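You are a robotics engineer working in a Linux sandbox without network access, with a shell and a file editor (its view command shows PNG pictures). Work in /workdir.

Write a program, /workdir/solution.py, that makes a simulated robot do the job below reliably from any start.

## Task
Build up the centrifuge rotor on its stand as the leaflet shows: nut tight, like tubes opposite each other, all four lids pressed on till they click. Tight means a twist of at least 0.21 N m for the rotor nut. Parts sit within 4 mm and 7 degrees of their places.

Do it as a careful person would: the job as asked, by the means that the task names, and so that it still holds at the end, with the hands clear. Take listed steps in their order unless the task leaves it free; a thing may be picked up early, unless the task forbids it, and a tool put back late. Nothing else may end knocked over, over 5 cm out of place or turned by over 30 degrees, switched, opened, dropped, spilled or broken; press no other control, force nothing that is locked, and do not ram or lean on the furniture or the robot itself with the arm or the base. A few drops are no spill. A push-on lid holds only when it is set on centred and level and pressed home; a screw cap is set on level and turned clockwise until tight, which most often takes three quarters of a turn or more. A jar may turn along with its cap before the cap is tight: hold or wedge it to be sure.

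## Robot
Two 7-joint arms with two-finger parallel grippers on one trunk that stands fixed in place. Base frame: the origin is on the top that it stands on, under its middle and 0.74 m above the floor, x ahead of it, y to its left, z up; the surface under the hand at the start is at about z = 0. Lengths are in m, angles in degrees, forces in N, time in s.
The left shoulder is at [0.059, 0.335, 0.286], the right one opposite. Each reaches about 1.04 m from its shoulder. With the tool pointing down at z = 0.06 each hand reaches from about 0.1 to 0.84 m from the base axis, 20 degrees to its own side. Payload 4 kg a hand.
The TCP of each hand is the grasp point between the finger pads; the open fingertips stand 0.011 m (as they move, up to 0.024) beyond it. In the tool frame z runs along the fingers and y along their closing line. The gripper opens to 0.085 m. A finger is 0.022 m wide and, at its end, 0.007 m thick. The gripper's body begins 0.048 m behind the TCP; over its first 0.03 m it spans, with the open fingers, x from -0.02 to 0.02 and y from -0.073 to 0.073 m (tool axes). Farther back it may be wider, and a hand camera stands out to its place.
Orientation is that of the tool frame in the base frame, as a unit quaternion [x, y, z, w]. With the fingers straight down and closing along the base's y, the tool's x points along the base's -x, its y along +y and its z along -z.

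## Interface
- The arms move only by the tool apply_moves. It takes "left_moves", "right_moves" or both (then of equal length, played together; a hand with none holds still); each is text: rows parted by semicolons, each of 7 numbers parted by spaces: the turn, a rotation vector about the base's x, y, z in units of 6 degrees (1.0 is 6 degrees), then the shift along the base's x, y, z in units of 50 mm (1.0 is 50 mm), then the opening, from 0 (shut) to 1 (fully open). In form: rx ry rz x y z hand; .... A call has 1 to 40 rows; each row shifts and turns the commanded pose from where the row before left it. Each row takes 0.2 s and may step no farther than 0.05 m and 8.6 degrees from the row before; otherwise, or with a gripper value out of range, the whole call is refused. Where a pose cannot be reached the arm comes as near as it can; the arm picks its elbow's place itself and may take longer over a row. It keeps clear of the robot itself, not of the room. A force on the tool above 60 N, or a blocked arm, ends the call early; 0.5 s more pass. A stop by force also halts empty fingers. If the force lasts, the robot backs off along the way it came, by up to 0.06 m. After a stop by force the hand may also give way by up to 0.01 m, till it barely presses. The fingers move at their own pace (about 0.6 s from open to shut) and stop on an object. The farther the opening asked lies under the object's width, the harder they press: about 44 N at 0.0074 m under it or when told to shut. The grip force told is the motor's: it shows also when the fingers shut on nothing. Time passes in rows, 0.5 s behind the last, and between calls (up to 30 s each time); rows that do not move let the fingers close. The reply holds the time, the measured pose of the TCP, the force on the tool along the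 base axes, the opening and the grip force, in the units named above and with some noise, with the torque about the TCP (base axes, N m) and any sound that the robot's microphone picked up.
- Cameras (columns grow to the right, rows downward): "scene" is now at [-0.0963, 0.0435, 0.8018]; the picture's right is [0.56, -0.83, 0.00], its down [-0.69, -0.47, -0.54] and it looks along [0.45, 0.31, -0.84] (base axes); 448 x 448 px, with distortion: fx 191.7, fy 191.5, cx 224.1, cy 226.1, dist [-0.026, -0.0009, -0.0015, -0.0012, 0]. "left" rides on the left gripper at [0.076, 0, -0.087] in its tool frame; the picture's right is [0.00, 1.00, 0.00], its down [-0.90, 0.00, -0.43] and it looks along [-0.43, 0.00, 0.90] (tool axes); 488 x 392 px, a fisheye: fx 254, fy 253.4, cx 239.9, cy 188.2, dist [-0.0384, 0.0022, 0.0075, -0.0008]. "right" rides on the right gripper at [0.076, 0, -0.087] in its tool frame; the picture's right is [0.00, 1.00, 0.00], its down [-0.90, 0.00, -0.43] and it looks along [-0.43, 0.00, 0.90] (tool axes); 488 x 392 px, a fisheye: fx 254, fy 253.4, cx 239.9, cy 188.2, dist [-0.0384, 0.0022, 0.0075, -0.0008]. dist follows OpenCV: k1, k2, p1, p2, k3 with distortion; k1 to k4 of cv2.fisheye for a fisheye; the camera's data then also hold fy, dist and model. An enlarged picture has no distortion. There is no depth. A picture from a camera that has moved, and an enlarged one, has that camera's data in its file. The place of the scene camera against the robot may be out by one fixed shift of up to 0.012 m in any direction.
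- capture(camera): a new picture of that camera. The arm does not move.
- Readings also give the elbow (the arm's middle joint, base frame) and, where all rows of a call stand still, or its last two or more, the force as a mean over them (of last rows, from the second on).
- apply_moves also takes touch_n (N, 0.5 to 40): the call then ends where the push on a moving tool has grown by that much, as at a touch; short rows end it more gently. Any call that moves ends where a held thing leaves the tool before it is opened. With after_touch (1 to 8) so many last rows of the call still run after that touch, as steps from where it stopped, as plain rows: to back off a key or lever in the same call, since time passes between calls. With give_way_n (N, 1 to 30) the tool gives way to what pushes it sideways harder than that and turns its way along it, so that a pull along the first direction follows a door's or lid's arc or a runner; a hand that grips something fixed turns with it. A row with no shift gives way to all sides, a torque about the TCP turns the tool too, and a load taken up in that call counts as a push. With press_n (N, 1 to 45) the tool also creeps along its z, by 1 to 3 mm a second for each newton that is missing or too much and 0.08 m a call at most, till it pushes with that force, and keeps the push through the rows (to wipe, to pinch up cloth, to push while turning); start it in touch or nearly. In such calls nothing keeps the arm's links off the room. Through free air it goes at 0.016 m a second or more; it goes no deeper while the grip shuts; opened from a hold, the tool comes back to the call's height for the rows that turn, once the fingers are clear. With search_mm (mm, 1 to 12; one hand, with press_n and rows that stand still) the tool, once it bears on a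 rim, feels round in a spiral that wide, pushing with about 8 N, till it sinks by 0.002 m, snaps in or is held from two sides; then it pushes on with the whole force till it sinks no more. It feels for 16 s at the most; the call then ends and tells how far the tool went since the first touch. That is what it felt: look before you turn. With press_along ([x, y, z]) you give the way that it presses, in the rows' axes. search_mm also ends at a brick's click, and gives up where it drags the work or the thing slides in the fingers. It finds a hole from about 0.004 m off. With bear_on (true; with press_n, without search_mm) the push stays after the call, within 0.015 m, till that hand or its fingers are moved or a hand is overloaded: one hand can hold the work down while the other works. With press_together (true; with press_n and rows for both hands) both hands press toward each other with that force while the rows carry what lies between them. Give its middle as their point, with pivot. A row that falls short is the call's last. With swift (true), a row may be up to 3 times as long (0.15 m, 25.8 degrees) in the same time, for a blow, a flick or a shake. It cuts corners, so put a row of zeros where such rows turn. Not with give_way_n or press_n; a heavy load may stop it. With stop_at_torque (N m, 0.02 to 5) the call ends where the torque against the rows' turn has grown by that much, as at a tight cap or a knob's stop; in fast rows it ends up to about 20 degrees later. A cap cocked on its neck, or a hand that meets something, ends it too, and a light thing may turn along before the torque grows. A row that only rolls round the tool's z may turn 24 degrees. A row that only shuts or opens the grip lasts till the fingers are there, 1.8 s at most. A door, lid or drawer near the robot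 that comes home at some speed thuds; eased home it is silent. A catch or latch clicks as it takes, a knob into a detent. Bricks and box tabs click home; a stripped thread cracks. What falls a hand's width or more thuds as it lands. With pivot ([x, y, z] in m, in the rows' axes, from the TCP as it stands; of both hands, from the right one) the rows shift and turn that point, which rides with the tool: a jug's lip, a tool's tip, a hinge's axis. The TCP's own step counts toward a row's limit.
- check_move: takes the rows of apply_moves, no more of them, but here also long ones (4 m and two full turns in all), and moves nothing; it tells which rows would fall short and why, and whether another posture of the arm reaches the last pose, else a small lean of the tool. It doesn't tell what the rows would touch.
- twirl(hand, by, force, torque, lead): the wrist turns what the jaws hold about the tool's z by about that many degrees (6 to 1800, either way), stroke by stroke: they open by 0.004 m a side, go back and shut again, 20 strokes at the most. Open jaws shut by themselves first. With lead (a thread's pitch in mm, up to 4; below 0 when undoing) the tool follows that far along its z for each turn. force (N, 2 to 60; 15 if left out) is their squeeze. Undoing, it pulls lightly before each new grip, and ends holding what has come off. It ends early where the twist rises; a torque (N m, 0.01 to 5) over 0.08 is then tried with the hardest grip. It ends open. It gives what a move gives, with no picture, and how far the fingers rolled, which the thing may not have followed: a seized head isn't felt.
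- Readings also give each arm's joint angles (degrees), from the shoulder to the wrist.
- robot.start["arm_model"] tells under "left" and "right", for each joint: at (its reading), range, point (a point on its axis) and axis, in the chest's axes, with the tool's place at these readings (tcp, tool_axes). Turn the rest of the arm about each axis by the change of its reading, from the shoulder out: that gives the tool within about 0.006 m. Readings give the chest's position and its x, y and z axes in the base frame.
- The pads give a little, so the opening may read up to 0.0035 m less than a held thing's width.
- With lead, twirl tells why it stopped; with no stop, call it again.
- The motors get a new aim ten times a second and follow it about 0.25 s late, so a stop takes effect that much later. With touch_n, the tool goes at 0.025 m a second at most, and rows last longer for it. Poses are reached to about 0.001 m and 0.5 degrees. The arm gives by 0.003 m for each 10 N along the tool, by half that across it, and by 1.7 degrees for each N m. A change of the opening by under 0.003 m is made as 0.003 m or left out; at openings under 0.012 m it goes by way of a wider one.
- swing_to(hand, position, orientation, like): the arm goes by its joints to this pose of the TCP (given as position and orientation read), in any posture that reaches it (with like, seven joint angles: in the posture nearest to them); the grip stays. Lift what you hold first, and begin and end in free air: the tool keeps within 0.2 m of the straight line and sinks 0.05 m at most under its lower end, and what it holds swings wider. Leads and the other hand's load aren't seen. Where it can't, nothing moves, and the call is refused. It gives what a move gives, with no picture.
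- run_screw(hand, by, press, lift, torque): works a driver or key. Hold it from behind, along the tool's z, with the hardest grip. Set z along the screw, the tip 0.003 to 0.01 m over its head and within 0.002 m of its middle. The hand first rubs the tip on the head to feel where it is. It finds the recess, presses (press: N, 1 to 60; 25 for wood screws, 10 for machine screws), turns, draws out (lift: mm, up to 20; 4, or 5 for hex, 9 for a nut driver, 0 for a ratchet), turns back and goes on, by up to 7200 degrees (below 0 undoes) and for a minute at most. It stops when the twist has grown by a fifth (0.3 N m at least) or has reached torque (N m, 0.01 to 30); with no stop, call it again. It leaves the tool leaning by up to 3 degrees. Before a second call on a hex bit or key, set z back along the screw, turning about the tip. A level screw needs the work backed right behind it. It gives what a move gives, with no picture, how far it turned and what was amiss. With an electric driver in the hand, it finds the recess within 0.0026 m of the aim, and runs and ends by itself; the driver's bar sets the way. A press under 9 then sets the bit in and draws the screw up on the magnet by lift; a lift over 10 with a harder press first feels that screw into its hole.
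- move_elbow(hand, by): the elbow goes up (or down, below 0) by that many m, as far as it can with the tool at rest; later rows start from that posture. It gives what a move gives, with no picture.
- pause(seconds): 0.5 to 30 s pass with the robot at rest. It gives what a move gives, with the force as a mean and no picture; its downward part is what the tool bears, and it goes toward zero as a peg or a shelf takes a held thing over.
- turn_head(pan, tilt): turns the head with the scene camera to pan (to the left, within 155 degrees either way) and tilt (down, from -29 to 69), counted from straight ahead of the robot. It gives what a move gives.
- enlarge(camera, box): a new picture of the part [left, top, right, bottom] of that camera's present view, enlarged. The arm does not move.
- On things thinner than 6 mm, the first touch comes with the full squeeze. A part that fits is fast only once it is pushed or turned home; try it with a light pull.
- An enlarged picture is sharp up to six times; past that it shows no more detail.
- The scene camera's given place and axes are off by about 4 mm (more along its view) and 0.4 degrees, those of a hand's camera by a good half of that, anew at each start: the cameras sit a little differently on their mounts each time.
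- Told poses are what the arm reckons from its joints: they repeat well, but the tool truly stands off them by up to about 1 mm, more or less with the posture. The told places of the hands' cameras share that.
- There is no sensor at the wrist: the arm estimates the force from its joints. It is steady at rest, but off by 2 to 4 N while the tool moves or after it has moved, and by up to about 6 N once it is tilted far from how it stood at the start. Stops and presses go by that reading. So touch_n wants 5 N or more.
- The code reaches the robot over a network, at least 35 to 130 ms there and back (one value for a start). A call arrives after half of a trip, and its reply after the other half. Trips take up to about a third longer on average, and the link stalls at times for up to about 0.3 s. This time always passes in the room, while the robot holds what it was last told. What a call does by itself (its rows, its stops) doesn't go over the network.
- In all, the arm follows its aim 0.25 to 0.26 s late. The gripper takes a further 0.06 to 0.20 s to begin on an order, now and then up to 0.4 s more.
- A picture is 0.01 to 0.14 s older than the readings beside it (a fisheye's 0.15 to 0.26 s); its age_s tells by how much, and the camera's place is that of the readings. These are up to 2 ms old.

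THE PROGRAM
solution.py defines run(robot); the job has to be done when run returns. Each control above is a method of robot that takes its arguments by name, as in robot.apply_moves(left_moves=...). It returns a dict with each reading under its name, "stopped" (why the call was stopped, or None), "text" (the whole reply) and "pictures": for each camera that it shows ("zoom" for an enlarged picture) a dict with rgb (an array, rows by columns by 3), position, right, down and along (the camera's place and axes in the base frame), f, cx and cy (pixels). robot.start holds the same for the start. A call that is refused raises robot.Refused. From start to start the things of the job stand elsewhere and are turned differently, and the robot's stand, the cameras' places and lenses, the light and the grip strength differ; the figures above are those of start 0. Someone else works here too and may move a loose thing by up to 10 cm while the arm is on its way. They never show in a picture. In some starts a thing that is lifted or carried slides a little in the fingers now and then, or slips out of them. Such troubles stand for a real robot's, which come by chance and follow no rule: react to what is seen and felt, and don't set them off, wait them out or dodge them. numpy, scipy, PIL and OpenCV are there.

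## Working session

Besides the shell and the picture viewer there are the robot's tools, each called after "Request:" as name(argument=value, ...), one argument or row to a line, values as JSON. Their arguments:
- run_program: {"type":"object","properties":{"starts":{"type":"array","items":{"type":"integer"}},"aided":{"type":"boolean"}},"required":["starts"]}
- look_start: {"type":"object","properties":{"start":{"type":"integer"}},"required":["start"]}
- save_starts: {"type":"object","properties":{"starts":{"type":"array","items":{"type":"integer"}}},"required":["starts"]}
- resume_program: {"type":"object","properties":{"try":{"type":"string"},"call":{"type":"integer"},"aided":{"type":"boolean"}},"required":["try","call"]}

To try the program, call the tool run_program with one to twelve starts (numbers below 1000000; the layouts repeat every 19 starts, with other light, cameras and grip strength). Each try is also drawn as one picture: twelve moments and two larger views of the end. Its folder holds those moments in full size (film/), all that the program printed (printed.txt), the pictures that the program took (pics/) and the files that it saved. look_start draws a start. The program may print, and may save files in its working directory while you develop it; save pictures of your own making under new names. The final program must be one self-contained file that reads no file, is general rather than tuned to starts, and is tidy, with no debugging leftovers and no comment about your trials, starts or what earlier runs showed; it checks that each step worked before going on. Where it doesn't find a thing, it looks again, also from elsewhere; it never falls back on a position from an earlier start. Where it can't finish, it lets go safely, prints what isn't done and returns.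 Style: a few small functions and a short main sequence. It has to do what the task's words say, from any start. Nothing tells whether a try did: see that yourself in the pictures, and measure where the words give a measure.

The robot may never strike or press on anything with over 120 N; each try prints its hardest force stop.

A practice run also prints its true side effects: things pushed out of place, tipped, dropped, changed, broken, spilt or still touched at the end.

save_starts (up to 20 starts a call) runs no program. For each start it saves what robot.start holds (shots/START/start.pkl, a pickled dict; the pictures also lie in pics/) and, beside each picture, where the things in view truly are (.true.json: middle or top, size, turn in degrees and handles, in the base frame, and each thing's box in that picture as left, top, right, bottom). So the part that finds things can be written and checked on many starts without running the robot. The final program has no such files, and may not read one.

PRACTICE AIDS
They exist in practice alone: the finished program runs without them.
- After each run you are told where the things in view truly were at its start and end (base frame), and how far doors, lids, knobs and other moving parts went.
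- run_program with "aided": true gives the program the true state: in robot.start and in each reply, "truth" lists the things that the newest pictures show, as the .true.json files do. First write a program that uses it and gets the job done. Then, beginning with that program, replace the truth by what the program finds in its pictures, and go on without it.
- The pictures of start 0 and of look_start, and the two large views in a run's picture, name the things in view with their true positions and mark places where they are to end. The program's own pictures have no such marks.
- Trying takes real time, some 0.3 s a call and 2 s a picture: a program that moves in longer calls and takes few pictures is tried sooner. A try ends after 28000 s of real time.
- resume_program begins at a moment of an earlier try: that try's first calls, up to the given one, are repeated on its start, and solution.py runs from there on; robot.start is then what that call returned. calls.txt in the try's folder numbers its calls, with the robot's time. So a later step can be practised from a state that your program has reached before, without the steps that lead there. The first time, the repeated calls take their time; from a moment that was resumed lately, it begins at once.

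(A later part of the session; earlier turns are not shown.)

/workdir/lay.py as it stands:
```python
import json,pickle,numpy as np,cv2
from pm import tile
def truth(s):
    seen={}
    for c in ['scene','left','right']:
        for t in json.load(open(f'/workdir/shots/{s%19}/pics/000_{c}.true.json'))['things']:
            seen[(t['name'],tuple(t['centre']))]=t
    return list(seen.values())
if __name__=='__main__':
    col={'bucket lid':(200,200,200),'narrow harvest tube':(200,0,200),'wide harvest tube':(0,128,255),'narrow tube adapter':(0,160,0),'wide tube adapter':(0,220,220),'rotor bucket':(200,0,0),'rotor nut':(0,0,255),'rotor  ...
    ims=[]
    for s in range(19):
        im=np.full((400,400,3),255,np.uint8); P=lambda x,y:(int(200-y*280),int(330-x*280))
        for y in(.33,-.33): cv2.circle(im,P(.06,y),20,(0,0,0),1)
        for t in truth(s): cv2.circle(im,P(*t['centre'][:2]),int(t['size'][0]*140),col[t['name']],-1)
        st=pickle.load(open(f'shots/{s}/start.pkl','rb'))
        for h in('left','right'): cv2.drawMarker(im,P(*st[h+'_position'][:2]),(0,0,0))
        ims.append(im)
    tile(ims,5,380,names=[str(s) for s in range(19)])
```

```bash
cd /workdir && cat src/c_pic.py src/d_find.py
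```

```text
# ---------------------------------------------------------------- pictures


class Picture:
    def __init__(self, data, correction=np.eye(4)):
        self.data, self.rgb, self.screens = data, data["rgb"], []
        axes = np.stack([data["right"], data["down"], data["along"]], -1)
        self.told = pose(data["position"], Rotation.from_matrix(axes).as_matrix())
        self.camera = self.told @ correction

    @property
    def eye(self):
        return self.camera[:3, 3]

    def project(self, points):
        data, p = self.data, (points - self.eye) @ self.camera[:3, :3]
        xy = p[..., :2] / np.maximum(p[..., 2:], 1e-3)
        if data.get("model") == "fisheye":
            angle = np.arctan(flat(xy))[..., None]
            xy = unit(xy) * angle * np.polyval([*data["dist"][3::-1], 1], angle**2)
        elif "dist" in data:
            k1, k2, p1, p2, k3 = data["dist"]
            r2 = np.minimum(flat(xy)[..., None] ** 2, 4)
            xy = xy * (np.polyval([k3, k2, k1, 1], r2) + 2 * (xy @ [p2, p1])[..., None]) + r2 * [p2, p1]
        return xy * [data["f"], data.get("fy", data["f"])] + [data["cx"], data["cy"]]

    def shows(self, pixels, margin=3):
        return ((pixels > margin) & (pixels < np.array(self.rgb.shape[1::-1]) - 1 - margin)).all(-1)

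    def edges(self, kind, frame):
        """The edges of a part that neither it nor the parts in screens hide."""
        points, tangents = kind.edges(frame, self.eye)
        hidden = np.zeros(len(points), bool)
        for screen in self.screens:
            hidden |= screen.hides(place(frame, points), self.eye)
        keep = ~hidden | (hidden.mean() > 0.9)
        return points[keep], tangents[keep]

    def strength(self, gradients, frames, edges):
        """How clearly the edges of a part show at each of the frames, point by point."""
        pixels = self.project(place(frames, edges[0]))
        along = self.project(place(frames, edges[0] + 1e-4 * edges[1])) - pixels
        return edge_strength(gradients, pixels, unit(along))

    def gradients(self, blur):
        smooth = cv2.GaussianBlur(np.sqrt(self.rgb.astype(np.float32) + 4) * 16, (0, 0), blur)
        return [cv2.Sobel(smooth, -1, *order, scale=blur / 8) for order in ((1, 0), (0, 1))]


def sample(image, pixels):
    grid = pixels.reshape(len(pixels), -1, 2).astype(np.float32)
    return cv2.remap(image, grid, None, cv2.INTER_LINEAR).reshape(pixels.shape[:-1] + image.shape[2:])


def edge_strength(gradients, pixels, directions):
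    """How clearly an edge runs through each pixel in its direction, from 0 to 1."""
    gx, gy = (sample(g, pixels) for g in gradients)
    across = np.linalg.norm(gx * directions[..., 1:] - gy * directions[..., :1], axis=-1)
    along = np.linalg.norm(gx * directions[..., :1] + gy * directions[..., 1:], axis=-1)
    return across**2 / ((across + 2 * along + 4) * (across + along + 1))


def edge_matches(picture, gradients, frame, edges, reach):
    """The model's edge points, their normals, and the nearest picture edge on each with its weight."""
    points, tangents = edges
    pixels = picture.project(place(frame, points))
    directions = unit(picture.project(place(frame, points + 1e-4 * tangents)) - pixels)
    normals = directions[:, ::-1] * [1, -1]
    steps = np.arange(-2 * reach, 2 * reach + 0.1, 0.5)
    strength = edge_strength(gradients, pixels[:, None] + steps[:, None] * normals[:, None], directions[:, None])
    before, middle, after = strength[:, :-2], strength[:, 1:-1], strength[:, 2:]
    merit = middle * (middle >= before) * (middle > after) * np.exp(-0.5 * (steps[1:-1] / reach) ** 2)
    best = np.arange(len(points)), merit.argmax(1)
    bow = np.minimum(before[best] - 2 * middle[best] + after[best], -1e-6)
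    offset = steps[1:-1][best[1]] + np.clip(0.25 * (before[best] - after[best]) / bow, -0.25, 0.25)
    return points, normals, pixels + offset[:, None] * normals, merit[best] * picture.shows(pixels)


def misfit(picture, frame, matches):
    points, normals, found, _ = matches
    return ((picture.project(place(frame, points)) - found) * normals).sum(-1)



# ---------------------------------------------------------------- finding parts

CELL = 0.0025


def balanced(rgb):
    """The picture scaled so that the pale top's grey is one in all colours."""
    pixels = rgb[::4, ::4].reshape(-1, 3).astype(float)
    pixels, grey = pixels[(pixels.min(1) > 60) & (pixels.max(1) < 250)], np.ones(3)
    for tolerance in (0.35, 0.2, 0.1):
        tint = np.ptp(pixels / grey, axis=1) / (pixels / grey).max(1)
        grey = np.median(pixels[tint <= max(tolerance, np.percentile(tint, 10))], 0)
    return (rgb / grey).astype(np.float32)


def likeness(image, colour):
    """How well each pixel of a balanced image fits a hue in degrees, "white" or "dark"."""
    hue, tint, light = cv2.split(cv2.cvtColor(image, cv2.COLOR_RGB2HSV))
    if colour in ("white", "dark"):
        shade = np.interp(light, *(([0.8, 1.15], [0, 1]) if colour == "white" else ([0.6, 0.85], [1, 0])))
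        return shade * np.interp(tint, [0.2, 0.35], [1, 0])
    return np.interp(abs(wrap(hue - colour)), [9, 18], [1, 0]) * np.interp(tint, [0.1, 0.28], [0, 1])


def stencil(points, weights, size):
    image = np.zeros((2 * size + 1, 2 * size + 1), np.float32)
    cells = np.round(points[:, :2] / CELL).astype(int) + size
    np.add.at(image, (cells[:, 1], cells[:, 0]), weights / len(points))
    return image


def rim_scores(picture, image, kind, grid, yaws):
    """For each yaw and each place of the grid, how well the kind's rim and colour show there."""
    points, tangents = kind.rim
    pixels = picture.project(grid + UP * points[0, 2])
    plan = sample(image, pixels)
    gx, gy = (cv2.Sobel(cv2.GaussianBlur(plan, (0, 0), 0.7), -1, *order, scale=1 / 8) for order in ((1, 0), (0, 1)))
    energy = (gx**2 + gy**2).sum(-1) + 0.04**2
    slant = ((gy**2 - gx**2).sum(-1) / energy, -2 * (gx * gy).sum(-1) / energy)
    colour = likeness(plan, kind.colour).astype(np.float32)
    size = int(flat(points).max() / CELL) + 2
    for axes in turn("z", yaws):
        spots, along = points @ axes.T, tangents @ axes.T
        weights = along[:, 0] ** 2 - along[:, 1] ** 2, 2 * along[:, 0] * along[:, 1]
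        edge = sum(cv2.filter2D(field, -1, stencil(spots, w, size)) for field, w in zip(slant, weights))
        near, deep = (cv2.filter2D(colour, -1, stencil(spots + d * np.cross(UP, along), 1, size)) for d in (0.004, 0.008))
        yield cv2.GaussianBlur(np.maximum(edge, 0) ** 2 * np.minimum(near, deep), (0, 0), 0.6)


def detect(pictures, kinds, middle, reach):
    """Upright parts within reach of the middle, the clearest of each kind first."""
    steps = np.arange(-reach - 0.12, reach + 0.12, CELL)
    grid = np.stack([*np.meshgrid(middle[0] + steps, middle[1] + steps), np.zeros((len(steps),) * 2)], -1)
    within = abs(grid - middle)[..., :2].max(-1) <= reach
    images, found = [balanced(picture.rgb) for picture in pictures], []
    for kind in kinds:
        yaws = np.arange(0.0, 90, 4.5) if kind.fold == 4 else np.zeros(1)
        best = second = 0
        for picture, image in zip(pictures, images):
            scores = np.array(list(rim_scores(picture, image, kind, grid, yaws))) * within
            best, second = np.maximum(best, scores), np.maximum(second, np.minimum(best, scores))
        scores = best if len(pictures) == 1 else (best + 2 * second) / 3
        for _ in range(kind.count + 2):
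            peak = np.unravel_index(scores.argmax(), scores.shape)
            found.append(Part(kind, pose(grid[peak[1:]], turn("z", yaws[peak[0]])), scores[peak]))
            scores[:, flat(grid - grid[peak[1:]]) < kind.radius + 0.01] = 0
    return found


def pixel_size(picture, point):
    return np.linalg.norm(point - picture.eye) / picture.data["f"]


def search(pictures, kind, frame, pivot, slack):
    """The best of ever finer grids of poses round frame, up to slack along and about the pivot's axes."""
    local = np.linalg.inv(pivot) @ frame
    points = place(local, kind.edges(frame, pictures[0].eye)[0])
    lever = np.r_[1, 1, 1, np.radians([np.linalg.norm(np.cross(axis, points), axis=1).mean() for axis in np.eye(3)])]
    finest = 1.5 * min(pixel_size(picture, frame[:3, 3]) for picture in pictures)
    best, span = np.zeros(6), slack * lever
    while span.max() > finest:
        step = next(s for s in finest * 1.15 ** np.arange(60) if np.prod(2 * np.round(span / s) + 1) < 3000)
        ranges = [np.arange(-n, n + 1) * step for n in np.round(span / step)]
        tries = best + np.stack(np.meshgrid(*ranges), -1).reshape(-1, 6) / lever
        frames, scores = pivot @ nudge(tries) @ local, 0
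        for picture in pictures:
            points, tangents = picture.edges(kind, pivot @ nudge(best) @ local)
            every = len(points) * len(tries) // 500000 + 1
            gradients = picture.gradients(max(1.0, 0.6 * step / pixel_size(picture, frame[:3, 3])))
            scores = scores + picture.strength(gradients, frames, (points[::every], tangents[::every])).mean(1)
        best = tries[scores.argmax()]
        span = np.minimum(span, min(2.5 * step, 0.7 * span.max())) * (step > finest)
    return best


def fit(pictures, kind, frame, slack, pivot=None):
    """The part whose edges fit the pictures best, up to slack (mm, degrees) from frame in the pivot's axes."""
    pivot = frame if pivot is None else pivot
    local, slack = np.linalg.inv(pivot) @ frame, np.array(slack) / [1000, 1000, 1000, 1, 1, 1]
    gradients = [picture.gradients(1.2) for picture in pictures]

    def placed(share):
        return pivot @ nudge(share * slack) @ local

    def errors(share, matches):
        return np.concatenate([2 * share] + [misfit(p, placed(share), m) * m[3] for p, m in zip(pictures, matches)])

    def refined(offset):
        share = offset / np.maximum(slack, 1e-9) * (slack > 0)
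        edges = [picture.edges(kind, placed(share)) for picture in pictures]
        for reach in (3, 2, 1.5):
            matches = [edge_matches(p, g, placed(share), e, reach) for p, g, e in zip(pictures, gradients, edges)]
            share = least_squares(errors, share, loss="cauchy", f_scale=0.5, xtol=1e-3, args=[matches]).x
        return Part(kind, placed(share), np.mean([match[3].mean() for match in matches]))

    found = search(pictures, kind, frame, pivot, slack)
    sight = np.r_[unit(place(frame, kind.height * UP[None])[0] - pictures[0].eye) @ pivot[:3, :3], 0, 0, 0]
    depths = np.arange(-0.006, 0.007, 0.003) if slack[2] else [0]
    part = max(map(refined, [0 * found] + [found + depth * sight for depth in depths]), key=lambda part: part.score)
    return turned_to_lugs(pictures, part) if kind is BUCKET and slack[5] else part


def turned_to_lugs(pictures, bucket):
    """The bucket turned to where its lugs show clearly, if they do."""
    frames, scores = bucket.frame @ pose(np.zeros(3), turn("z", np.arange(-90.0, 90, 0.5))), 0
    for picture in pictures:
        shown = np.array([~bucket.hides(points, picture.eye) for points in place(frames, LUGS[0])])
        scores = scores + (picture.strength(picture.gradients(1.2), frames, LUGS) * shown).sum(1) / (shown.sum(1) + 5)
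    return Part(BUCKET, frames[scores.argmax()], bucket.score) if scores.max() > 0.25 * len(pictures) else bucket
```

```bash
cd /workdir && cat src/e_arm.py src/f_look.py
```

```text
# ---------------------------------------------------------------- the robot

OPEN = 0.085


class Trouble(Exception):
    """A step did not work out."""


class Arm:
    def __init__(self, robot, side):
        self.robot, self.side, self.reply = robot, side, robot.start
        self.opening, self.clicks = OPEN, 0
        self.wide = Picture(robot.start["pictures"][side])
        self.mount, self.correction = np.linalg.inv(self.tool) @ self.wide.told, np.eye(4)

    def read(self, name):
        return np.array(self.reply[f"{self.side}_{name}"])

    @property
    def tool(self):
        return pose(self.read("position"), Rotation.from_quat(self.read("orientation")).as_matrix())

    def call(self, control, **arguments):
        try:
            self.reply = {**self.reply, **getattr(self.robot, control)(**arguments)}
        except self.robot.Refused as refusal:
            raise Trouble(f"{control} was refused: {refusal}") from refusal
        self.clicks += bool(re.search("heard:.*(snap|click)", self.reply["text"]))
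        return self.reply

    def rows(self, rows, **options):
        text = ";".join(" ".join(f"{value:.5f}" for value in [*row, self.opening / OPEN]) for row in rows)
        return self.call("apply_moves", **{f"{self.side}_moves": text}, **options)["stopped"]

    def move(self, goal, **options):
        """Goes straight toward the goal and tells why it stopped, if it did."""
        shift, twist = (goal - self.tool)[:3, 3], rotation_between(self.tool, goal)
        count = int(max(np.linalg.norm(shift) / 0.025, np.linalg.norm(twist) / 6)) + 1
        return self.rows([np.r_[twist / 6, shift / 0.05] / count] * count + [np.zeros(6)], **options)

    def arrive(self, goal):
        if np.linalg.norm((goal - self.tool)[:3, 3]) > 0.006 or np.linalg.norm(rotation_between(self.tool, goal)) > 3:
            raise Trouble(f"the hand fell short ({self.reply['stopped']})")

    def go(self, goal):
        self.move(goal)
        self.arrive(goal)

    def swing(self, goal, joints=None):
        joints = postures(self.side, goal[None, None])[0][0, 0] if joints is None else joints
        orientation = Rotation.from_matrix(goal[:3, :3]).as_quat()
        self.call("swing_to", hand=self.side, position=goal[:3, 3].tolist(), orientation=orientation.tolist(),
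                  like=joints.tolist())
        self.arrive(goal)

    def grip(self, opening):
        self.opening = float(np.clip(opening, 0, OPEN))
        self.rows([np.zeros(6)])

    def capture(self):
        self.wide = Picture(self.call("capture", camera=self.side)["pictures"][self.side], self.correction)
        return self.wide

    def close_up(self, kind, frame, margin=0.012):
        """An enlarged picture of a part that is expected at frame."""
        self.wide.camera = self.tool @ self.mount @ self.correction
        rings = joined(circle(kind.radius + margin, height, 24) for height in (-margin / 2, kind.height + margin / 2))
        pixels, size = self.wide.project(place(frame, rings[0])), np.array(self.wide.rgb.shape[1::-1])
        side = np.clip(np.ptp(pixels, axis=0).max(), 82, 300)
        corner = np.clip((pixels.min(0) + pixels.max(0) - side) / 2, 0, size - side)
        box = [int(value) for value in (*corner, *corner + side)]
        return Picture(self.call("enlarge", camera=self.side, box=box)["pictures"]["zoom"], self.correction)


# ---------------------------------------------------------------- choosing poses

TRAVEL_HEIGHT, LIFT, OVER_ROTOR, JAW_PLAY, ABOVE_LUGS = 0.31, 0.14, 0.17, 0.012, 0.013
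YAWS, PITCHES = np.meshgrid(np.arange(0.0, 360, 10), np.arange(-20.0, 71, 5), indexing="ij")
MAST = Part(Kind("mast", 0, None, [(50, 800)]), pose([-0.01, 0, 0]))
PEDESTALS = [Part(Kind("pedestal", 0, None, [(45, 340)]), pose(shoulder * [1, 1, 0])) for shoulder in SHOULDER.values()]


def hand_spheres(opening):
    """Centres in the tool frame and radii of spheres that fill the gripper, its camera and the wrist."""
    h = opening * 500
    finger = [(6, h + 3, 16, 6), (6, h + 4, 4, 6), (5, h + 6, -8, 8), (4, h + 12, -19, 11), (0, h + 20, -30, 12),
              (8, h + 5, -34, 12), (0, h / 2 + 42, -52, 13), (0, 56, -74, 15), (0, 22, -68, 22)]
    spheres = [(a * x, b * y, z, r) for x, y, z, r in finger for a in (1, -1) for b in (1, -1)]
    spheres += [(0, 0, -105, 42), (0, 0, -145, 45), (0, 0, -195, 50), (0, 0, -250, 55), (76, 0, -102, 28)]
    spheres = np.unique(spheres, axis=0) / 1000
    return spheres[:, :3], spheres[:, 3]


def gaps(centres, radii, obstacles):
    """The least gap between any of each set of spheres and the obstacles."""
    least = np.full(len(centres), 1.0)
    for part in obstacles:
        kind, local = part.kind, place(np.linalg.inv(part.frame), centres)
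        square = kind.fold == 4
        out = abs(local[..., :2]).max(-1) - kind.lines[0][:, 0].max() if square else flat(local) - kind.radius
        solids = [(out, 0.012), (flat(local) - 0.017, kind.height)] if kind is STAND else [(out, kind.height)]
        for out, height in solids:
            over = abs(local[..., 2] - height / 2) - height / 2
            least = np.minimum(least, (np.hypot(np.maximum(out, 0), np.maximum(over, 0)) - radii).min(-1))
    return least


def path_costs(side, paths, opening, obstacles):
    """The first joint angles of each path of tool poses, and how awkward or tight the path is."""
    joints, costs = postures(side, paths)
    centres, radii = hand_spheres(opening)
    _, elbow, wrist = forward(side, joints[:, -1])
    forearm = np.linspace(wrist, (elbow + wrist) / 2, 3, axis=1)
    centres, radii = np.concatenate([place(paths[:, -1], centres), forearm], 1), np.r_[radii, [0.06] * 3]
    gap = gaps(centres, radii, [*obstacles, MAST, *PEDESTALS])
    blocked = (gap < 0.001) | ((centres[..., 2] - radii).min(1) < -0.001)
    return joints[:, 0], np.where(blocked, np.inf, costs + 6 * np.clip(1 - gap / 0.02, 0, 1) ** 2)


def grips(kind):
    """Tool poses that hold a part, in its own frame, for each of YAWS and PITCHES."""
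    axes = tool_axes(YAWS, PITCHES)
    height = kind.grip + 0.011 * (abs(axes[..., 2, 2]) + abs(axes[..., 2, 0]))
    height += ABOVE_LUGS * (kind is BUCKET) * (abs(wrap(YAWS, 180)) > 30)
    return pose(height[..., None] * UP - 0.0105 * axes[..., 2], axes)


def raised(tool, height):
    return shifted(tool, np.maximum(height - tool[..., 2:3, 3], 0) * UP)


def pick_paths(grasp):
    """The poses on the way to a grasp: at travel height, over the part, and round it."""
    hover = shifted(grasp, LIFT * UP)
    back = np.clip(TRAVEL_HEIGHT - hover[..., 2:3, 3], 0, 0.15) * hover[..., :3, 2]
    return np.stack([raised(shifted(hover, -back), TRAVEL_HEIGHT), hover, grasp], -3)


def seat_paths(seat, goal):
    """The poses on the way to a seat: at travel height, where the seat shows past the held part, over it, and home."""
    over = shifted(goal, (OVER_ROTOR - seat[2, 3]) * UP)
    back = np.interp(goal[..., 2:3, 0], [0.3, 0.9], [0.06, 0.14]) * unit(goal[..., :3, 0] * [1, 1, 0])
    look = shifted(over, -back)
    return np.stack([raised(look, TRAVEL_HEIGHT), look, over, goal], -3)


def view_pose(side, point, yaw):
    """An easy tool pose from which the point shows clear of the fingers, seen from about yaw."""
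    axes = tool_axes(YAWS, PITCHES).reshape(-1, 3, 3)
    sight = axes @ unit(np.array([-0.27, 0, 0.96]))
    tools = pose(point - 0.44 * sight - axes @ [0.076, 0, -0.087], axes)
    costs = path_costs(side, tools[:, None], OPEN, [])[1] + (flat(sight) / 0.3) ** 2
    costs += (wrap(YAWS.ravel() - yaw) / 40) ** 2 + 100 * np.maximum(TRAVEL_HEIGHT - tools[:, 2, 3], 0)
    return tools[costs.argmin()]


# ---------------------------------------------------------------- looking over the bench

CLEAR_FIT, SLOT_RADIUS = 0.24, 0.078
CAMERA_DOUBT = np.array([0.004, 0.004, 0.004, 0.3, 0.3, 0.3])
# For each kind: the height of its foot when it is home, and where it first meets the rotor.
HOME = {YOKE: (0.061, 0.112), NUT: (0.104, 0.112), BUCKET: (0.013, 0.075), LID: (0.0865, 0.093),
        NARROW_ADAPTER: (0.017, 0.093), WIDE_ADAPTER: (0.017, 0.093),
        NARROW_TUBE: (0.021, 0.105), WIDE_TUBE: (0.021, 0.105)}
TUBES = {NARROW_TUBE: NARROW_ADAPTER, WIDE_TUBE: WIDE_ADAPTER}


class Bench:
    """What is known of the stand, the parts fitted to it, the loose parts round it and the one in the hand."""

    def __init__(self, arm):
        self.arm, self.stand, self.fitted, self.loose, self.not_there = arm, None, {}, [], []
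        self.taken, self.held, self.aim = None, None, None
        self.random = np.random.default_rng(0)

    def obstacles(self, *but):
        return [part for part in [self.stand, *self.loose, *self.fitted.values()] if part not in but]

    def beneath(self, slot):
        return [self.stand] + [part for (kind, at), part in self.fitted.items() if at == slot or kind is YOKE]

    def missing(self):
        known = [part.kind for part in self.obstacles() if part]
        return [kind for kind in KINDS if known.count(kind) < kind.count and kind is not RACK]

    def seat(self, kind, slot):
        """Where the foot of a part belongs."""
        frame = self.fitted.get((YOKE, None), self.stand).frame
        if slot is not None:
            frame = frame @ pose(SLOT_RADIUS * heading(90.0 * slot), turn("z", 90.0 * slot + 90))
        return shifted(frame, (HOME[kind][0] - frame[2, 3]) * UP)


def close_up(bench, part, margin=0.012):
    """An enlarged picture of the part, with the parts that may hide some of it."""
    picture = bench.arm.close_up(part.kind, part.frame, margin)
    carried = [Part(bench.taken.kind, bench.arm.tool @ bench.held)] if bench.taken else []
    near = [other for other in bench.obstacles(part, bench.stand) if flat(other.foot - part.foot) < 0.09]
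    picture.screens = near + carried
    return picture


def measure(bench, part, slack):
    """The part fitted anew to a close-up, or None where it does not show."""
    seen = fit([close_up(bench, part)], part.kind, part.frame, slack)
    return seen if seen.score > CLEAR_FIT else None


def follow_stand(bench, found, pictures):
    """Takes over where the stand is now, with all that is fitted to it."""
    stand, yoke = next((part for part in found if part.kind is STAND), None), bench.fitted.get((YOKE, None))
    if not stand or stand.score < 0.2 or (yoke and flat(stand.foot - bench.stand.foot) < 0.006):
        return
    if yoke:
        nearest = min(pictures, key=lambda picture: flat(picture.eye - stand.foot))
        seen = fit([nearest], YOKE, shifted(yoke.frame, stand.foot - bench.stand.foot), [4, 4, 0, 0, 0, 45])
        change = seen.frame @ np.linalg.inv(yoke.frame)
        for part in bench.fitted.values():
            part.frame = change @ part.frame
    bench.stand = stand


def take_stock(bench, pictures):
    def doubted(part):
        return sum(other.kind is part.kind and flat(other.foot - part.foot) < 0.015 for other in bench.not_there) > 1

    found = detect(pictures, KINDS, SHOULDER[bench.arm.side] * [1, 0.8, 0] + [0.47, 0, 0], 0.56)
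    found = [part for part in found if part.score > 0.2 and not doubted(part)]
    follow_stand(bench, found, pictures)
    bench.loose = []
    for kind in KINDS[1:] if bench.stand else []:
        wanted = kind.count - sum(part.kind is kind for part in bench.fitted.values())
        parts = [part for part in found if part.kind is kind and flat(part.foot - bench.stand.foot) > STAND.radius]
        bench.loose += parts[:wanted]


def survey(bench):
    """Looks over the top in front of the arm, and again from other sides while parts are missing."""
    arm, pictures = bench.arm, []
    outward = np.sign(SHOULDER[arm.side][1])
    spots = [(x, y) for y, order in ((-0.18, 1), (0.12, -1)) for x in (0.14, 0.36, 0.58, 0.8)[::order]]
    arm.grip(OPEN)
    for yaw, offset in ((0, 0), (70, 0.08), (-70, -0.08)):
        for x, y in spots:
            arm.swing(view_pose(arm.side, SHOULDER[arm.side] * [1, 1, 0] + [x + offset, y * outward, 0], yaw))
            arm.call("pause", seconds=0.5)
            pictures.append(arm.capture())
        take_stock(bench, pictures)
        if not bench.stand or not bench.missing():
            break
    return pictures


def calibrate(arm, part):
    """Finds how the hand camera truly sits, from one part seen at two heights and from opposite sides."""
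    kind, views = part.kind, []
    for yaw in bearing(part.foot - SHOULDER[arm.side]) + np.array([-90.0, 90]):
        for back, height in ((0.12, 0.32), (0, 0.19), (0, 0.32)):
            goal = pose(part.foot - back * heading(yaw) + height * UP, tool_axes(yaw, 0.0))
            arm.swing(goal) if back else arm.go(goal)
            arm.call("pause", seconds=0.5)
            picture = arm.close_up(kind, part.frame, 0.018)
            seen = fit([picture], kind, part.frame, [14, 14, 6, 0, 0, 0])
            if seen.score < CLEAR_FIT:
                withdraw(arm)
                raise Trouble(f"the {kind.name} is not where it was")
            edges = kind.edges(seen.frame, picture.eye)
            views.append((picture, edge_matches(picture, picture.gradients(1.2), seen.frame, edges, 1.5)))

    def errors(guess):
        frame, misfits = shifted(part.frame, np.r_[guess[6:], 0] / 1000), []
        for picture, matches in views:
            picture.camera = picture.told @ nudge(guess[:6] * CAMERA_DOUBT)
            misfits.append(misfit(picture, frame, matches) * matches[3] * pixel_size(picture, part.foot) / 0.001)
        return np.concatenate([guess[:6], *misfits])

    result = least_squares(errors, least_squares(errors, np.zeros(8)).x, loss="soft_l1", f_scale=0.5)
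    if np.median(abs(result.fun)) > 0.2:
        raise Trouble("the views of one part do not agree")
    arm.correction = nudge(result.x[:6] * CAMERA_DOUBT)


def withdraw(arm):
    """Lifts the hand straight out of the parts, then up and back to travel height."""
    path = pick_paths(arm.tool)
    if arm.tool[2, 3] < TRAVEL_HEIGHT - 0.01:
        arm.move(path[1] if path[1, 2, 3] < TRAVEL_HEIGHT else raised(arm.tool, TRAVEL_HEIGHT))
    if arm.tool[2, 3] < TRAVEL_HEIGHT - 0.01:
        arm.move(path[0])


def find_bench(arm, idle):
    """Parks the idle arm and finds the parts before the other; None where the stand is not there."""
    idle.swing(pose(SHOULDER[idle.side] * [1, 1.3, 0] + [0.3, 0, 0.45], tool_axes(0.0, 0.0)))
    withdraw(arm)
    bench = Bench(arm)
    for attempt in range(3):
        pictures = survey(bench)
        marks = [part for part in bench.loose if part.kind in (BUCKET, WIDE_ADAPTER, NARROW_ADAPTER)]
        if len(marks) <= attempt:
            return None
        try:
            calibrate(arm, sorted(marks, key=lambda part: abs(flat(part.foot - SHOULDER[arm.side]) - 0.44))[attempt])
            take_stock(bench, [Picture(picture.data, arm.correction) for picture in pictures])
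            break
        except Trouble as trouble:
            print(f"Camera check: {trouble}")
    return bench
```

```bash
cd /workdir && cat src/g_job.py; cat dev_log.py dev.py build.sh x_drop.py
```

```text
# ---------------------------------------------------------------- taking parts


def seat_costs(bench, kind, slot, goals):
    paths = seat_paths(bench.seat(kind, slot), goals)
    return paths, *path_costs(bench.arm.side, paths, kind.width + JAW_PLAY, bench.obstacles(*bench.beneath(slot)))


def plan_pick(bench, kind, slot, parts, daring):
    """The easiest loose part of a kind, with a path to a grip from which it can also be seated."""
    held, side = grips(kind), bench.arm.side
    later = seat_costs(bench, kind, slot, (bench.seat(kind, slot) @ held).reshape(-1, 4, 4))[2]
    fold = 2 if kind is BUCKET else len(YAWS)
    later = np.tile(later.reshape(fold, -1).min(0), fold) + (PITCHES / np.where(PITCHES < 0, 8, 25)).ravel() ** 2
    if kind is BUCKET:
        askew = abs(wrap(YAWS.ravel(), 180))
        later += np.where(askew > 30, 12, (askew / 20) ** 2)
    plans = []
    for part in parts:
        paths = pick_paths((part.frame @ held).reshape(-1, 4, 4))
        joints, costs = path_costs(side, paths, kind.width + JAW_PLAY, bench.obstacles(part))
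        costs = costs + later + daring * bench.random.random(len(costs))
        plans.append((costs.min(), part, paths[costs.argmin()], joints[costs.argmin()]))
    cost, *plan = min(plans, key=lambda plan: plan[0], default=[np.inf])
    if cost == np.inf:
        raise Trouble(f"no {kind.name} can be taken")
    return plan


def holding(arm, kind):
    return arm.opening < kind.width and abs(arm.read("width") - kind.width) < 0.006


def check_surroundings(bench, part):
    for seen in detect([bench.arm.capture()], KINDS[2:], part.foot, 0.13):
        known = any(flat(seen.foot - other.foot) < other.kind.radius + 0.01 for other in bench.obstacles())
        if seen.score > 0.4 and not known:
            raise Trouble(f"a {seen.kind.name} has been moved")


def look_at(bench, part):
    seen = measure(bench, part, [8, 8, 4 * (part.kind in TUBES), 0, 0, 12 * bool(part.kind.fold)])
    if not seen:
        bench.not_there.append(part)
        raise Trouble(f"the {part.kind.name} is not where it was")
    part.frame = seen.frame


def reach_for(bench, part, path):
    """From over the part, looks at it and lowers the open fingers round it; gives the path as corrected."""
    arm, kind = bench.arm, part.kind
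    before = part.foot
    look_at(bench, part)
    path = shifted(path, part.foot - before)
    arm.opening = kind.width + JAW_PLAY
    arm.go(shifted(path[2], UP * (kind.height - kind.grip + 0.012)))
    arm.move(path[2], touch_n=8)
    arm.arrive(path[2])
    if not measure(bench, part, [3, 3, 3, 0, 0, 0]):
        raise Trouble(f"the {kind.name} is not between the fingers")
    return path


def carry(bench, goal, joints=None):
    """Moves with the held part, by a swing where joints are given."""
    arm, kind = bench.arm, bench.taken.kind
    arm.move(goal) if joints is None else arm.swing(goal, joints)
    if not holding(arm, kind):
        raise Trouble(f"the {kind.name} has slipped out")
    arm.arrive(goal)


def take(bench, part, path):
    """From over the part, grips it and lifts it."""
    arm, kind = bench.arm, part.kind
    path = reach_for(bench, part, path)
    arm.grip(kind.width - 0.012 if kind.width > 0.03 else 0)
    bench.taken, bench.held = part, np.linalg.inv(arm.tool) @ part.frame
    bench.held[1, 3] = 0
    bench.loose = [other for other in bench.loose if other is not part]
    for goal in path[1::-1]:
        carry(bench, goal)


def pick(bench, kind, slot, attempt):
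    parts = [part for part in bench.loose if part.kind is kind]
    for turn_known in (kind is not BUCKET, True):
        part, path, joints = plan_pick(bench, kind, slot, parts, 2 * attempt)
        withdraw(bench.arm)
        bench.arm.swing(path[0], joints)
        bench.arm.go(path[1])
        if turn_known:
            break
        look_at(bench, part)
        parts = [part]
    if attempt < 2:
        check_surroundings(bench, part)
    take(bench, part, path)


def let_go(bench):
    bench.arm.grip(bench.taken.kind.width + JAW_PLAY)
    bench.taken = None
    withdraw(bench.arm)


def put_back(bench):
    """Sets the held part down where it was taken."""
    withdraw(bench.arm)
    path = pick_paths(bench.taken.frame @ np.linalg.inv(bench.held))
    bench.arm.swing(path[0])
    bench.arm.go(path[1])
    bench.arm.move(shifted(path[2], -0.004 * UP), touch_n=8)
    let_go(bench)


# ---------------------------------------------------------------- seating parts


def measure_held(bench):
    """Finds how the part lies in the fingers now."""
    arm, kind = bench.arm, bench.taken.kind
    frame = arm.tool @ bench.held
    axis, jaws = frame[:3, 2], arm.tool[:3, 1]
    pivot = pose(Part(kind, frame).at(kind.grip + 0.012), np.c_[np.cross(jaws, axis), jaws, axis])
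    pictures, twist = [arm.close_up(kind, frame, 0.02)], 4 * bool(kind.fold)
    near, far = (fit(pictures, kind, frame, [x, 0.6, z, 0, z, twist], pivot) for x, z in ((2, 2), (12, 20)))
    seen = far if far.score > near.score + 0.02 else near
    if seen.score < CLEAR_FIT:
        raise Trouble(f"the {kind.name} does not show in the fingers")
    bench.held = np.linalg.inv(arm.tool) @ seen.frame


def measure_seat(bench, kind, slot):
    """Looks at what takes the part and gives the pose of the part's foot in it."""
    if kind is YOKE:
        base, slack = bench.stand, [8, 8, 0, 0, 0, 0]
    elif kind in (NUT, BUCKET):
        base, slack = bench.fitted[YOKE, None], [6, 6, 0, 0, 0, 10]
    else:
        base, slack = bench.fitted[TUBES.get(kind, BUCKET), slot], [5, 5, 0, 0, 0, 0]
    seen = measure(bench, base, slack)
    if not seen:
        pictures = [bench.arm.capture()]
        follow_stand(bench, detect(pictures, [STAND], bench.stand.foot, 0.12), pictures)
        raise Trouble(f"the {base.kind.name} is not where it was")
    base.frame = seen.frame
    seat = bench.seat(kind, slot)
    return seat if kind in (YOKE, NUT, BUCKET) else shifted(seat, (base.foot - seat[:3, 3]) * [1, 1, 0])


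def insert(bench, kind, slot, attempt):
    """Brings the held part to its seat, lowers it till it bears, and lets go."""
    arm, (home, entry) = bench.arm, HOME[kind]
    turns = pose(np.zeros(3), turn("z", np.arange(0.0, 360, 180 if kind is BUCKET else 10)))
    paths, joints, costs = seat_costs(bench, kind, slot, bench.seat(kind, slot) @ turns @ np.linalg.inv(bench.held))
    costs += (abs(joints - arm.read("joint angles")).max(1) / 180) ** 2 + attempt * bench.random.random(len(costs))
    best = costs.argmin()
    if costs[best] == np.inf:
        raise Trouble(f"the {kind.name} cannot be seated as it is held")
    carry(bench, paths[best, 0], joints[best])
    carry(bench, paths[best, 1])
    seat = measure_seat(bench, kind, slot) @ turns[best]
    bench.aim = Part(kind, seat)

    def foot_at(height):
        return shifted(seat, (height - home) * UP) @ np.linalg.inv(bench.held)

    measure_held(bench)
    carry(bench, foot_at(OVER_ROTOR))
    arm.move(foot_at(entry + 0.012), touch_n=10)
    measure_held(bench)
    lowest = home + (0.013 if kind in TUBES.values() else -0.004)
    if not arm.move(foot_at(entry + 0.004), touch_n=10):
        arm.move(foot_at(lowest), touch_n=10)
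    if not holding(arm, kind):
        raise Trouble(f"the {kind.name} has slipped out")
    if (arm.tool @ bench.held)[2, 3] > max(lowest, home) + (0.004 if kind is NUT else 0.009):
        raise Trouble(f"the {kind.name} did not go in")
    let_go(bench)


def hover_upright(bench, part):
    """Brings the open hand, fingers straight down, over a part on the rotor; gives the path down to its foot."""
    arm = bench.arm
    paths = pick_paths(pose(part.at(0.0245), tool_axes(YAWS[:, 0], 0 * YAWS[:, 0])))
    joints, costs = path_costs(arm.side, paths, part.kind.width + JAW_PLAY, [])
    best = (costs + (abs(joints - arm.read("joint angles")).max(1) / 60) ** 2).argmin()
    withdraw(arm)
    arm.swing(paths[best, 0], joints[best])
    arm.opening = OPEN
    return paths[best]


def inspect(bench, seat):
    """The part as it sits in or on its seat, seen from two sides, or None."""
    arm, kind, pictures = bench.arm, seat.kind, []
    over = raised(hover_upright(bench, seat)[2], 0.22)
    for side in (-0.045, 0.045):
        arm.go(over @ pose([-0.03, side, 0]))
        pictures.append(close_up(bench, seat, 0.018))
    twist, top = 8 * bool(kind.fold), shifted(seat.frame, kind.height * UP)
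    seen = fit(pictures, kind, seat.frame, [4, 4, 5, 0, 0, twist])
    if seen.score < CLEAR_FIT + 0.1 or not at_home(seen, seat):
        rise = 0.01 * UP
        askew = fit(pictures, kind, shifted(seat.frame, rise), [10, 10, 20, 12, 12, twist], shifted(top, rise))
        seen = max(seen, askew, key=lambda part: part.score - 0.03 * (part is askew))
    return seen if seen.score > CLEAR_FIT else None


def at_home(seen, seat):
    off = seen.at(seen.kind.height) - seat.at(seat.kind.height)
    turned = abs(wrap(bearing(seen.frame[:3, 0]) - bearing(seat.frame[:3, 0]), 180)) * (seen.kind is BUCKET)
    return flat(off) < 0.004 and abs(off[2]) < 0.0025 and lean(seen.frame) < 4 and turned < 5


# ---------------------------------------------------------------- making parts fast

NUT_TIGHT, NUT_TORQUE, NUT_PITCH = 0.095, 0.35, 1.5


def tighten(bench, nut):
    arm, path = bench.arm, hover_upright(bench, nut)
    arm.go(path[1])
    reach_for(bench, nut, path)
    for _ in range(6):
        reply = arm.call("twirl", hand=arm.side, by=720, force=20, torque=NUT_TORQUE, lead=NUT_PITCH)
        if "torque asked" in reply["text"]:
            return
    raise Trouble("the nut does not come tight")


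def press_home(arm, part, force):
    """Presses on the top of a seated part with shut fingers, harder step by step, till it clicks or up to force."""
    top, clicks = pose(part.at(part.kind.height + 0.024), arm.tool[:3, :3]), arm.clicks
    arm.grip(0)
    arm.go(shifted(top, 0.015 * UP))
    at_rest = arm.read("wrist_force")[2]
    arm.move(shifted(top, -0.015 * UP), touch_n=6)
    pushed = np.zeros(3)
    while arm.clicks == clicks and arm.read("wrist_force")[2] - at_rest < force and pushed[2] > -0.06:
        step = (top - arm.tool)[:3, 3] * [1, 1, 0] - 0.003 * UP
        arm.move(shifted(arm.tool, step))
        pushed += step
    arm.move(shifted(arm.tool, -pushed))
    arm.move(shifted(arm.tool, 0.03 * UP))


def make_fast(bench, seen, slot, clicks):
    """Tightens the nut or presses home what needs it, and books the part once it shows in its place."""
    arm, kind = bench.arm, seen.kind
    seat = bench.aim
    if kind is NUT:
        tighten(bench, seen)
        seat.frame = shifted(seat.frame, (NUT_TIGHT - seat.foot[2]) * UP)
        seen = inspect(bench, seat)
    elif not at_home(seen, seat) or (kind is LID and arm.clicks == clicks):
        press_home(arm, seen, 50 if kind is LID else 20)
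        seen = inspect(bench, seat)
    if not seen or not at_home(seen, seat):
        raise Trouble(f"the {kind.name} is not home")
    if kind is LID and arm.clicks == clicks:
        raise Trouble("the lid did not click")
    bench.fitted[kind, slot] = Part(kind, pose(np.r_[seen.foot[:2], seat.foot[2]], turn("z", bearing(seen.frame[:3, 0]))))
    withdraw(arm)


# ---------------------------------------------------------------- the job

STEPS = [(YOKE, None), (NUT, None), *[(BUCKET, slot) for slot in (0, 2, 1, 3)],
         (NARROW_ADAPTER, 0), (NARROW_ADAPTER, 2), (WIDE_ADAPTER, 1), (WIDE_ADAPTER, 3),
         (NARROW_TUBE, 0), (NARROW_TUBE, 2), (WIDE_TUBE, 1), (WIDE_TUBE, 3), *[(LID, slot) for slot in (0, 2, 1, 3)]]


def recover(bench, kind, slot, attempt):
    """Gets the hand clear after a trouble and finds out how things are; gives the part if it is in its seat."""
    if bench.taken and not holding(bench.arm, kind):
        bench.taken = None
    withdraw(bench.arm)
    if bench.taken and attempt % 3 == 0:
        put_back(bench)
    if bench.taken:
        return None
    seen = bench.aim and inspect(bench, bench.aim)
    if not seen:
        withdraw(bench.arm)
        survey(bench)
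    return seen


def fit_part(bench, kind, slot):
    """Takes a part, seats it and makes it fast; where a step goes wrong, it looks again and goes on from there."""
    clicks, bench.aim = bench.arm.clicks, None
    for attempt in range(6):
        try:
            seen = recover(bench, kind, slot, attempt) if attempt else None
            if not seen:
                if not bench.taken:
                    pick(bench, kind, slot, attempt)
                insert(bench, kind, slot, attempt)
                seen = inspect(bench, bench.aim)
            if not seen:
                raise Trouble(f"the {kind.name} is not in its seat")
            make_fast(bench, seen, slot, clicks)
            return True
        except Trouble as trouble:
            print(f"Looking again: {trouble}")
    return False


def run(robot):
    arms = [Arm(robot, side) for side in ("left", "right")][::1 if robot.start["head pan, tilt"][0] > 0 else -1]
    bench = find_bench(*arms) or find_bench(*arms[::-1])
    for kind, slot in STEPS:
        if not bench or not fit_part(bench, kind, slot):
            return print("not done")


import pickle, time, os
LOG = open('log.txt', 'w'); N = [0]; T0 = time.time()
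def log(*a): LOG.write(' '.join(map(str, a)) + '\n'); LOG.flush()
def f1(v, s=1): return '[' + ' '.join(f'{x*s:.1f}' for x in np.ravel(v)) + ']'
_call, _fit, _stock, _plan, _cal = Arm.call, fit, take_stock, plan_pick, calibrate
LAST = {}
def call(self, control, **kw):
    N[0] += 1
    try: r = _call(self, control, **kw)
    except Trouble as e: log(N[0], 'REFUSED', e); raise
    LAST['arm'] = self
    if control not in ('capture', 'enlarge', 'pause'):
        extra = [l for l in r['text'].split('\n') if l and not l.startswith(('t:', 'left', 'right', 'chest', 'head'))]
        o = {k: v for k, v in kw.items() if k in ('touch_n', 'by', 'press_n', 'search_mm')}
        log(N[0], control[:5], o or '', f"t={r['t']}/{time.time()-T0:.0f} p={f1(self.read('position'),1e3)} F={f1(self.read('wrist_force'))} w={self.read('width')*1e3:.1f}", ('q=' + str(self.read('joint angles').round().astype(int).tolist())) if control == 'swing_to' else '', extra or '')
    elif control != 'pause':
        p = r['pictures'].get('zoom' if control == 'enlarge' else self.side)
        p['n'] = N[0]; p['tool'] = self.tool; p['corr'] = self.correction; p['truth'] = r.get('truth')
        if control == 'capture': pickle.dump(p, open(f'w{N[0]:04d}.pkl', 'wb'))
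    return r
Arm.call = call
def fit(pictures, kind, frame, slack, pivot=None):
    r = _fit(pictures, kind, frame, slack, pivot); p = pictures[-1]; n = p.data.get('n', 0)
    pv = frame if pivot is None else pivot
    e = np.linalg.inv(pv) @ r.frame @ np.linalg.inv(frame) @ pv
    tr = [t for t in p.data.get('truth') or [] if kind.name.split()[-1] in t['name'].split()[-1] and np.linalg.norm(np.subtract(t['centre'], r.at(kind.height / 2))) < .03]
    ts = f" truth-fit {f1(np.subtract(tr[0]['centre'], r.at(kind.height / 2)), 1e3)} tilt {tr[0]['tilt']}" if tr else ''
    log(f"   {n} fit {kind.name} {'2v ' if len(pictures) > 1 else 'held ' if pivot is not None else ''}score {r.score:.2f} foot {f1(r.foot,1e3)} d={f1(e[:3,3],1e3)}{f1(Rotation.from_matrix(e[:3,:3]).as_rotvec(degrees=True))}{ts}")
    d = dict(p.data, kind=kind.name, frame=frame, slack=slack, pivot=pivot, result=r.frame, score=r.score)
    d['rgb'] = cv2.imencode('.jpg', p.rgb, [1, 97])[1]
    if len(pictures) > 1: d['other'] = dict(pictures[0].data, rgb=cv2.imencode('.jpg', pictures[0].rgb, [1, 97])[1])
    if not os.path.exists(f'f{n:04d}.pkl'): pickle.dump(d, open(f'f{n:04d}.pkl', 'wb'))
    return r
def take_stock(bench, pictures):
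    _stock(bench, pictures)
    log('STOCK', [(p.kind.name, f1(p.foot[:2], 1e3), round(float(p.score), 2)) for p in bench.obstacles() if p], 'missing', [k.name for k in bench.missing()])
def plan_pick(bench, kind, slot, *a):
    r = _plan(bench, kind, slot, *a); g = r[1][-1]
    log(f'PLAN {kind.name} {slot} at {f1(r[0].foot,1e3)} yaw {bearing(g[:3,0]):.0f} pitch {np.degrees(np.arcsin(g[2,0])):.0f}')
    return r
def calibrate(arm, part):
    r = _cal(arm, part); c = arm.correction
    log('CAL', r, f1(c[:3, 3], 1e3), np.round(Rotation.from_matrix(c[:3, :3]).as_rotvec(degrees=True), 2))
    return r

def print(*a):
    import builtins; builtins.print(N[0], *a); log('PRINT', *a)
import glob,pickle,time,sys
exec(''.join(open(f).read() for f in sorted(glob.glob('/workdir/src/*.py'))))
from pm import tile
from lay import truth
def L(f,c=np.eye(4)): return Picture(pickle.load(open(f,'rb')),c)
NAMES={'bucket lid':LID,'narrow harvest tube':NARROW_TUBE,'wide harvest tube':WIDE_TUBE,'narrow tube adapter':NARROW_ADAPTER,'wide tube adapter':WIDE_ADAPTER,'rotor bucket':BUCKET,'rotor nut':NUT,'rotor stand':STAND,'rotor yoke':YOKE}
def true_parts(s): return [Part(NAMES[t['name']],pose([*t['centre'][:2],t['foot_top_z'][0]],turn('z',t['yaw']+(90. if 'rotor bucket'==t['name'] else 0.)))) for t in truth(s)]
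def overlay(pic,pts,s=1,gamma=1):
    im=cv2.resize((255*(pic.rgb[...,::-1]/255)**gamma).astype(np.uint8),None,fx=s,fy=s,interpolation=cv2.INTER_CUBIC)
    for u in (pic.project(pts)+.5)*s-.5:
        if abs(u).max()<5000: cv2.circle(im,(int(round(u[0])),int(round(u[1]))),1 if s>1 else 0,(0,0,255),-1)
    return im
def R(f):
    d=pickle.load(open(f,'rb')); d['rgb']=cv2.imdecode(d['rgb'],1); p=Picture(d,d['corr']); p.kind=next(k for k in KINDS if k.name==d['kind']); return p
def f1(v, s=1): return '[' + ' '.join(f'{x*s:.1f}' for x in np.ravel(v)) + ']'
def show(p,frame,s=1,kind=None): return overlay(p,place(frame,(kind or p.kind).edges(frame,p.eye)[0]),s)
#!/bin/bash
cd /workdir
if [ "$1" = final ]; then cat src/*.py > solution.py; else cat src/*.py dev_log.py $2 > solution.py; fi
python -m py_compile solution.py

def run(robot):
    arms = [Arm(robot, side) for side in ("left", "right")][::1 if robot.start["head pan, tilt"][0] > 0 else -1]
    bench = find_bench(*arms); arm = bench.arm
    rng = np.random.default_rng(int(abs(bench.stand.foot[0]) * 1e5))
    for kind in (NUT, BUCKET, NARROW_ADAPTER, WIDE_ADAPTER, LID, LID, NARROW_TUBE, WIDE_TUBE):
        try:
            parts = [p for p in bench.loose if p.kind is kind]
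            part, path, joints = plan_pick(bench, kind, 0 if kind is not NUT else None, parts, 0)
            arm.swing(path[0], joints); arm.go(path[1]); path = reach_for(bench, part, path)
            arm.grip(kind.width - .012); bench.loose.remove(part)
            h = rng.uniform(.05, .22); arm.move(shifted(path[2], h * UP)); log('DROP', kind.name, round(h, 3), f1(part.foot, 1e3))
            arm.grip(kind.width + .02)
        except Trouble as e: print(e)
        withdraw(arm)
    arm.call('pause', seconds=5)
    arm.grip(OPEN); outward = np.sign(SHOULDER[arm.side][1])
    spots = [(x, y) for y, order in ((-0.18, 1), (0.12, -1)) for x in (0.14, 0.36, 0.58, 0.8)[::order]]
    log('SURVEY')
    for yaw, offset in ((0, 0), (70, 0.08)):
        for x, y in spots:
            arm.swing(view_pose(arm.side, SHOULDER[arm.side] * [1, 1, 0] + [x + offset, y * outward, 0], yaw))
            arm.call("pause", seconds=0.5); arm.capture()
```

```bash
cd /workdir && cat x_slip.py; ls runs; grep -l "slipped\|SLIP\|left the" runs/*/log.txt; grep -h "left the\|SLIP" runs/*/log.txt | cut -c1-260 | head -40
```

```text
def run(robot):
    robot.start = {**robot.pause(seconds=0.5), **robot.capture(camera='left')}
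    arm = Arm(robot, 'left'); t = arm.tool
    for k in range(12):
        arm.grip(0.056 - 0.012)
        log('force', arm.read('grasp_force'))
        arm.move(shifted(t, LIFT * UP))
        if not holding(arm, LID): break
        arm.move(shifted(t, .003 * UP)); arm.move(t); arm.grip(.068)
    for i in range(3):
        arm.capture(); arm.call('pause', seconds=1)
002_start0
003_start0
005_start0
006_start0
007_start0
008_start0
009_start0
010_start19
010_start21
010_start25
010_start26
010_start30
010_start33
010_start35
010_start37
011_start0
012_start39
012_start44
012_start45
013_start39
013_start44
013_start45
014_start39
014_start44
014_start46
014_start50
015_start39
016_start39
017_start39
018_start51
018_start52
018_start53
018_start54
runs/013_start39/log.txt
runs/014_start39/log.txt
runs/014_start50/log.txt
53 apply  t=131.5/157 p=[778.5 223.5 122.4] F=[0.8 -0.6 -0.6] w=28.5  ['stopped in row 4 (left hand): the held thing left the tool; the commanded pose is now the measured one']
PRINT yoke: the hand fell short (stopped in row 4 (left hand): the held thing left the tool; the commanded pose is now the measured one)
53 apply  t=133.4/189 p=[777.5 224.4 175.8] F=[0.7 -1.3 0.1] w=28.5  ['stopped in row 6 (left hand): the held thing left the tool; the commanded pose is now the measured one']
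499 apply  t=1031.1/1280 p=[826.9 369.3 162.8] F=[0.7 -1.2 -1.2] w=44.1  ['stopped in row 5 (left hand): the held thing left the tool; the commanded pose is now the measured one']
583 apply  t=1215.4/1593 p=[226.6 244.5 309.6] F=[-0.4 -1.0 -0.7] w=44.1  ['heard: thud', 'stopped in row 7 (left hand): the held thing left the tool; the commanded pose is now the measured one']
```

```bash
cd /workdir && cat lay.py t11.py pm.py; ls shots | head -50; ls runs/018_start51 | head -80
```

```text
import json,pickle,numpy as np,cv2
from pm import tile
def truth(s):
    seen={}
    for c in ['scene','left','right']:
        for t in json.load(open(f'/workdir/shots/{s%19}/pics/000_{c}.true.json'))['things']:
            seen[(t['name'],tuple(t['centre']))]=t
    return list(seen.values())
if __name__=='__main__':
    col={'bucket lid':(200,200,200),'narrow harvest tube':(200,0,200),'wide harvest tube':(0,128,255),'narrow tube adapter':(0,160,0),'wide tube adapter':(0,220,220),'rotor bucket':(200,0,0),'rotor nut':(0,0,255),'rotor stand':(128,128,128),'rotor yoke':(0,0,0)}
    ims=[]
    for s in range(19):
        im=np.full((400,400,3),255,np.uint8); P=lambda x,y:(int(200-y*280),int(330-x*280))
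        for y in(.33,-.33): cv2.circle(im,P(.06,y),20,(0,0,0),1)
        for t in truth(s): cv2.circle(im,P(*t['centre'][:2]),int(t['size'][0]*140),col[t['name']],-1)
        st=pickle.load(open(f'shots/{s}/start.pkl','rb'))
        for h in('left','right'): cv2.drawMarker(im,P(*st[h+'_position'][:2]),(0,0,0))
        ims.append(im)
    tile(ims,5,380,names=[str(s) for s in range(19)])
from dev import *
for s in (51,52,53,54):
    seen={}
    for f in sorted(glob.glob(f'runs/018_start{s}/w*.pkl'))[-16:]:
        for t in pickle.load(open(f,'rb'))['truth']:
            if t['tilt']>3: seen[t['name'],round(t['centre'][0],1)]=t
    for t in seen.values(): print(s,t['name'],t['centre'],t['tilt'],t['yaw'],t['foot_top_z'])
import sys,pickle,cv2,numpy as np
def tile(ims,cols,sz,out='/workdir/pics/v.png',names=None):
    o=[]
    for i,im in enumerate(ims):
        s=sz/max(im.shape[:2]); im=cv2.resize(im,None,fx=s,fy=s,interpolation=cv2.INTER_AREA if s<1 else cv2.INTER_CUBIC)[:sz,:sz]
        t=np.zeros((sz,sz,3),np.uint8); t[:im.shape[0],:im.shape[1]]=im
        if names: cv2.putText(t,names[i],(3,14),0,.45,(0,0,255),1)
        o.append(t)
    while len(o)%cols: o.append(np.zeros((sz,sz,3),np.uint8))
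    cv2.imwrite(out,np.vstack([np.hstack(o[i:i+cols]) for i in range(0,len(o),cols)]))
def load(f):
    return cv2.imread(f) if f.endswith(('png','jpg')) else np.ascontiguousarray(pickle.load(open(f,'rb'))['rgb'][...,::-1])
if __name__=='__main__':
    fs=sys.argv[3:]
    tile([load(f) for f in fs],int(sys.argv[1]),int(sys.argv[2]),names=[f.split('/')[-1][:-4] for f in fs])
0
1
10
11
12
13
14
15
16
17
18
19
2
25
3
38
4
5
6
7
8
9
calls.txt
f0029.pkl
f0032.pkl
f0035.pkl
f0038.pkl
f0041.pkl
f0044.pkl
f0047.pkl
f0050.pkl
f0058.pkl
f0065.pkl
f0068.pkl
f0076.pkl
f0079.pkl
f0086.pkl
f0089.pkl
f0096.pkl
f0099.pkl
f0106.pkl
f0109.pkl
f0116.pkl
film
film.png
log.txt
pics
printed.txt
solution.py
w0005.pkl
w0008.pkl
w0011.pkl
w0014.pkl
w0017.pkl
w0020.pkl
w0023.pkl
w0026.pkl
w0122.pkl
w0125.pkl
w0128.pkl
w0131.pkl
w0134.pkl
w0137.pkl
w0140.pkl
w0143.pkl
w0146.pkl
w0149.pkl
w0152.pkl
w0155.pkl
w0158.pkl
w0161.pkl
w0164.pkl
w0167.pkl
```

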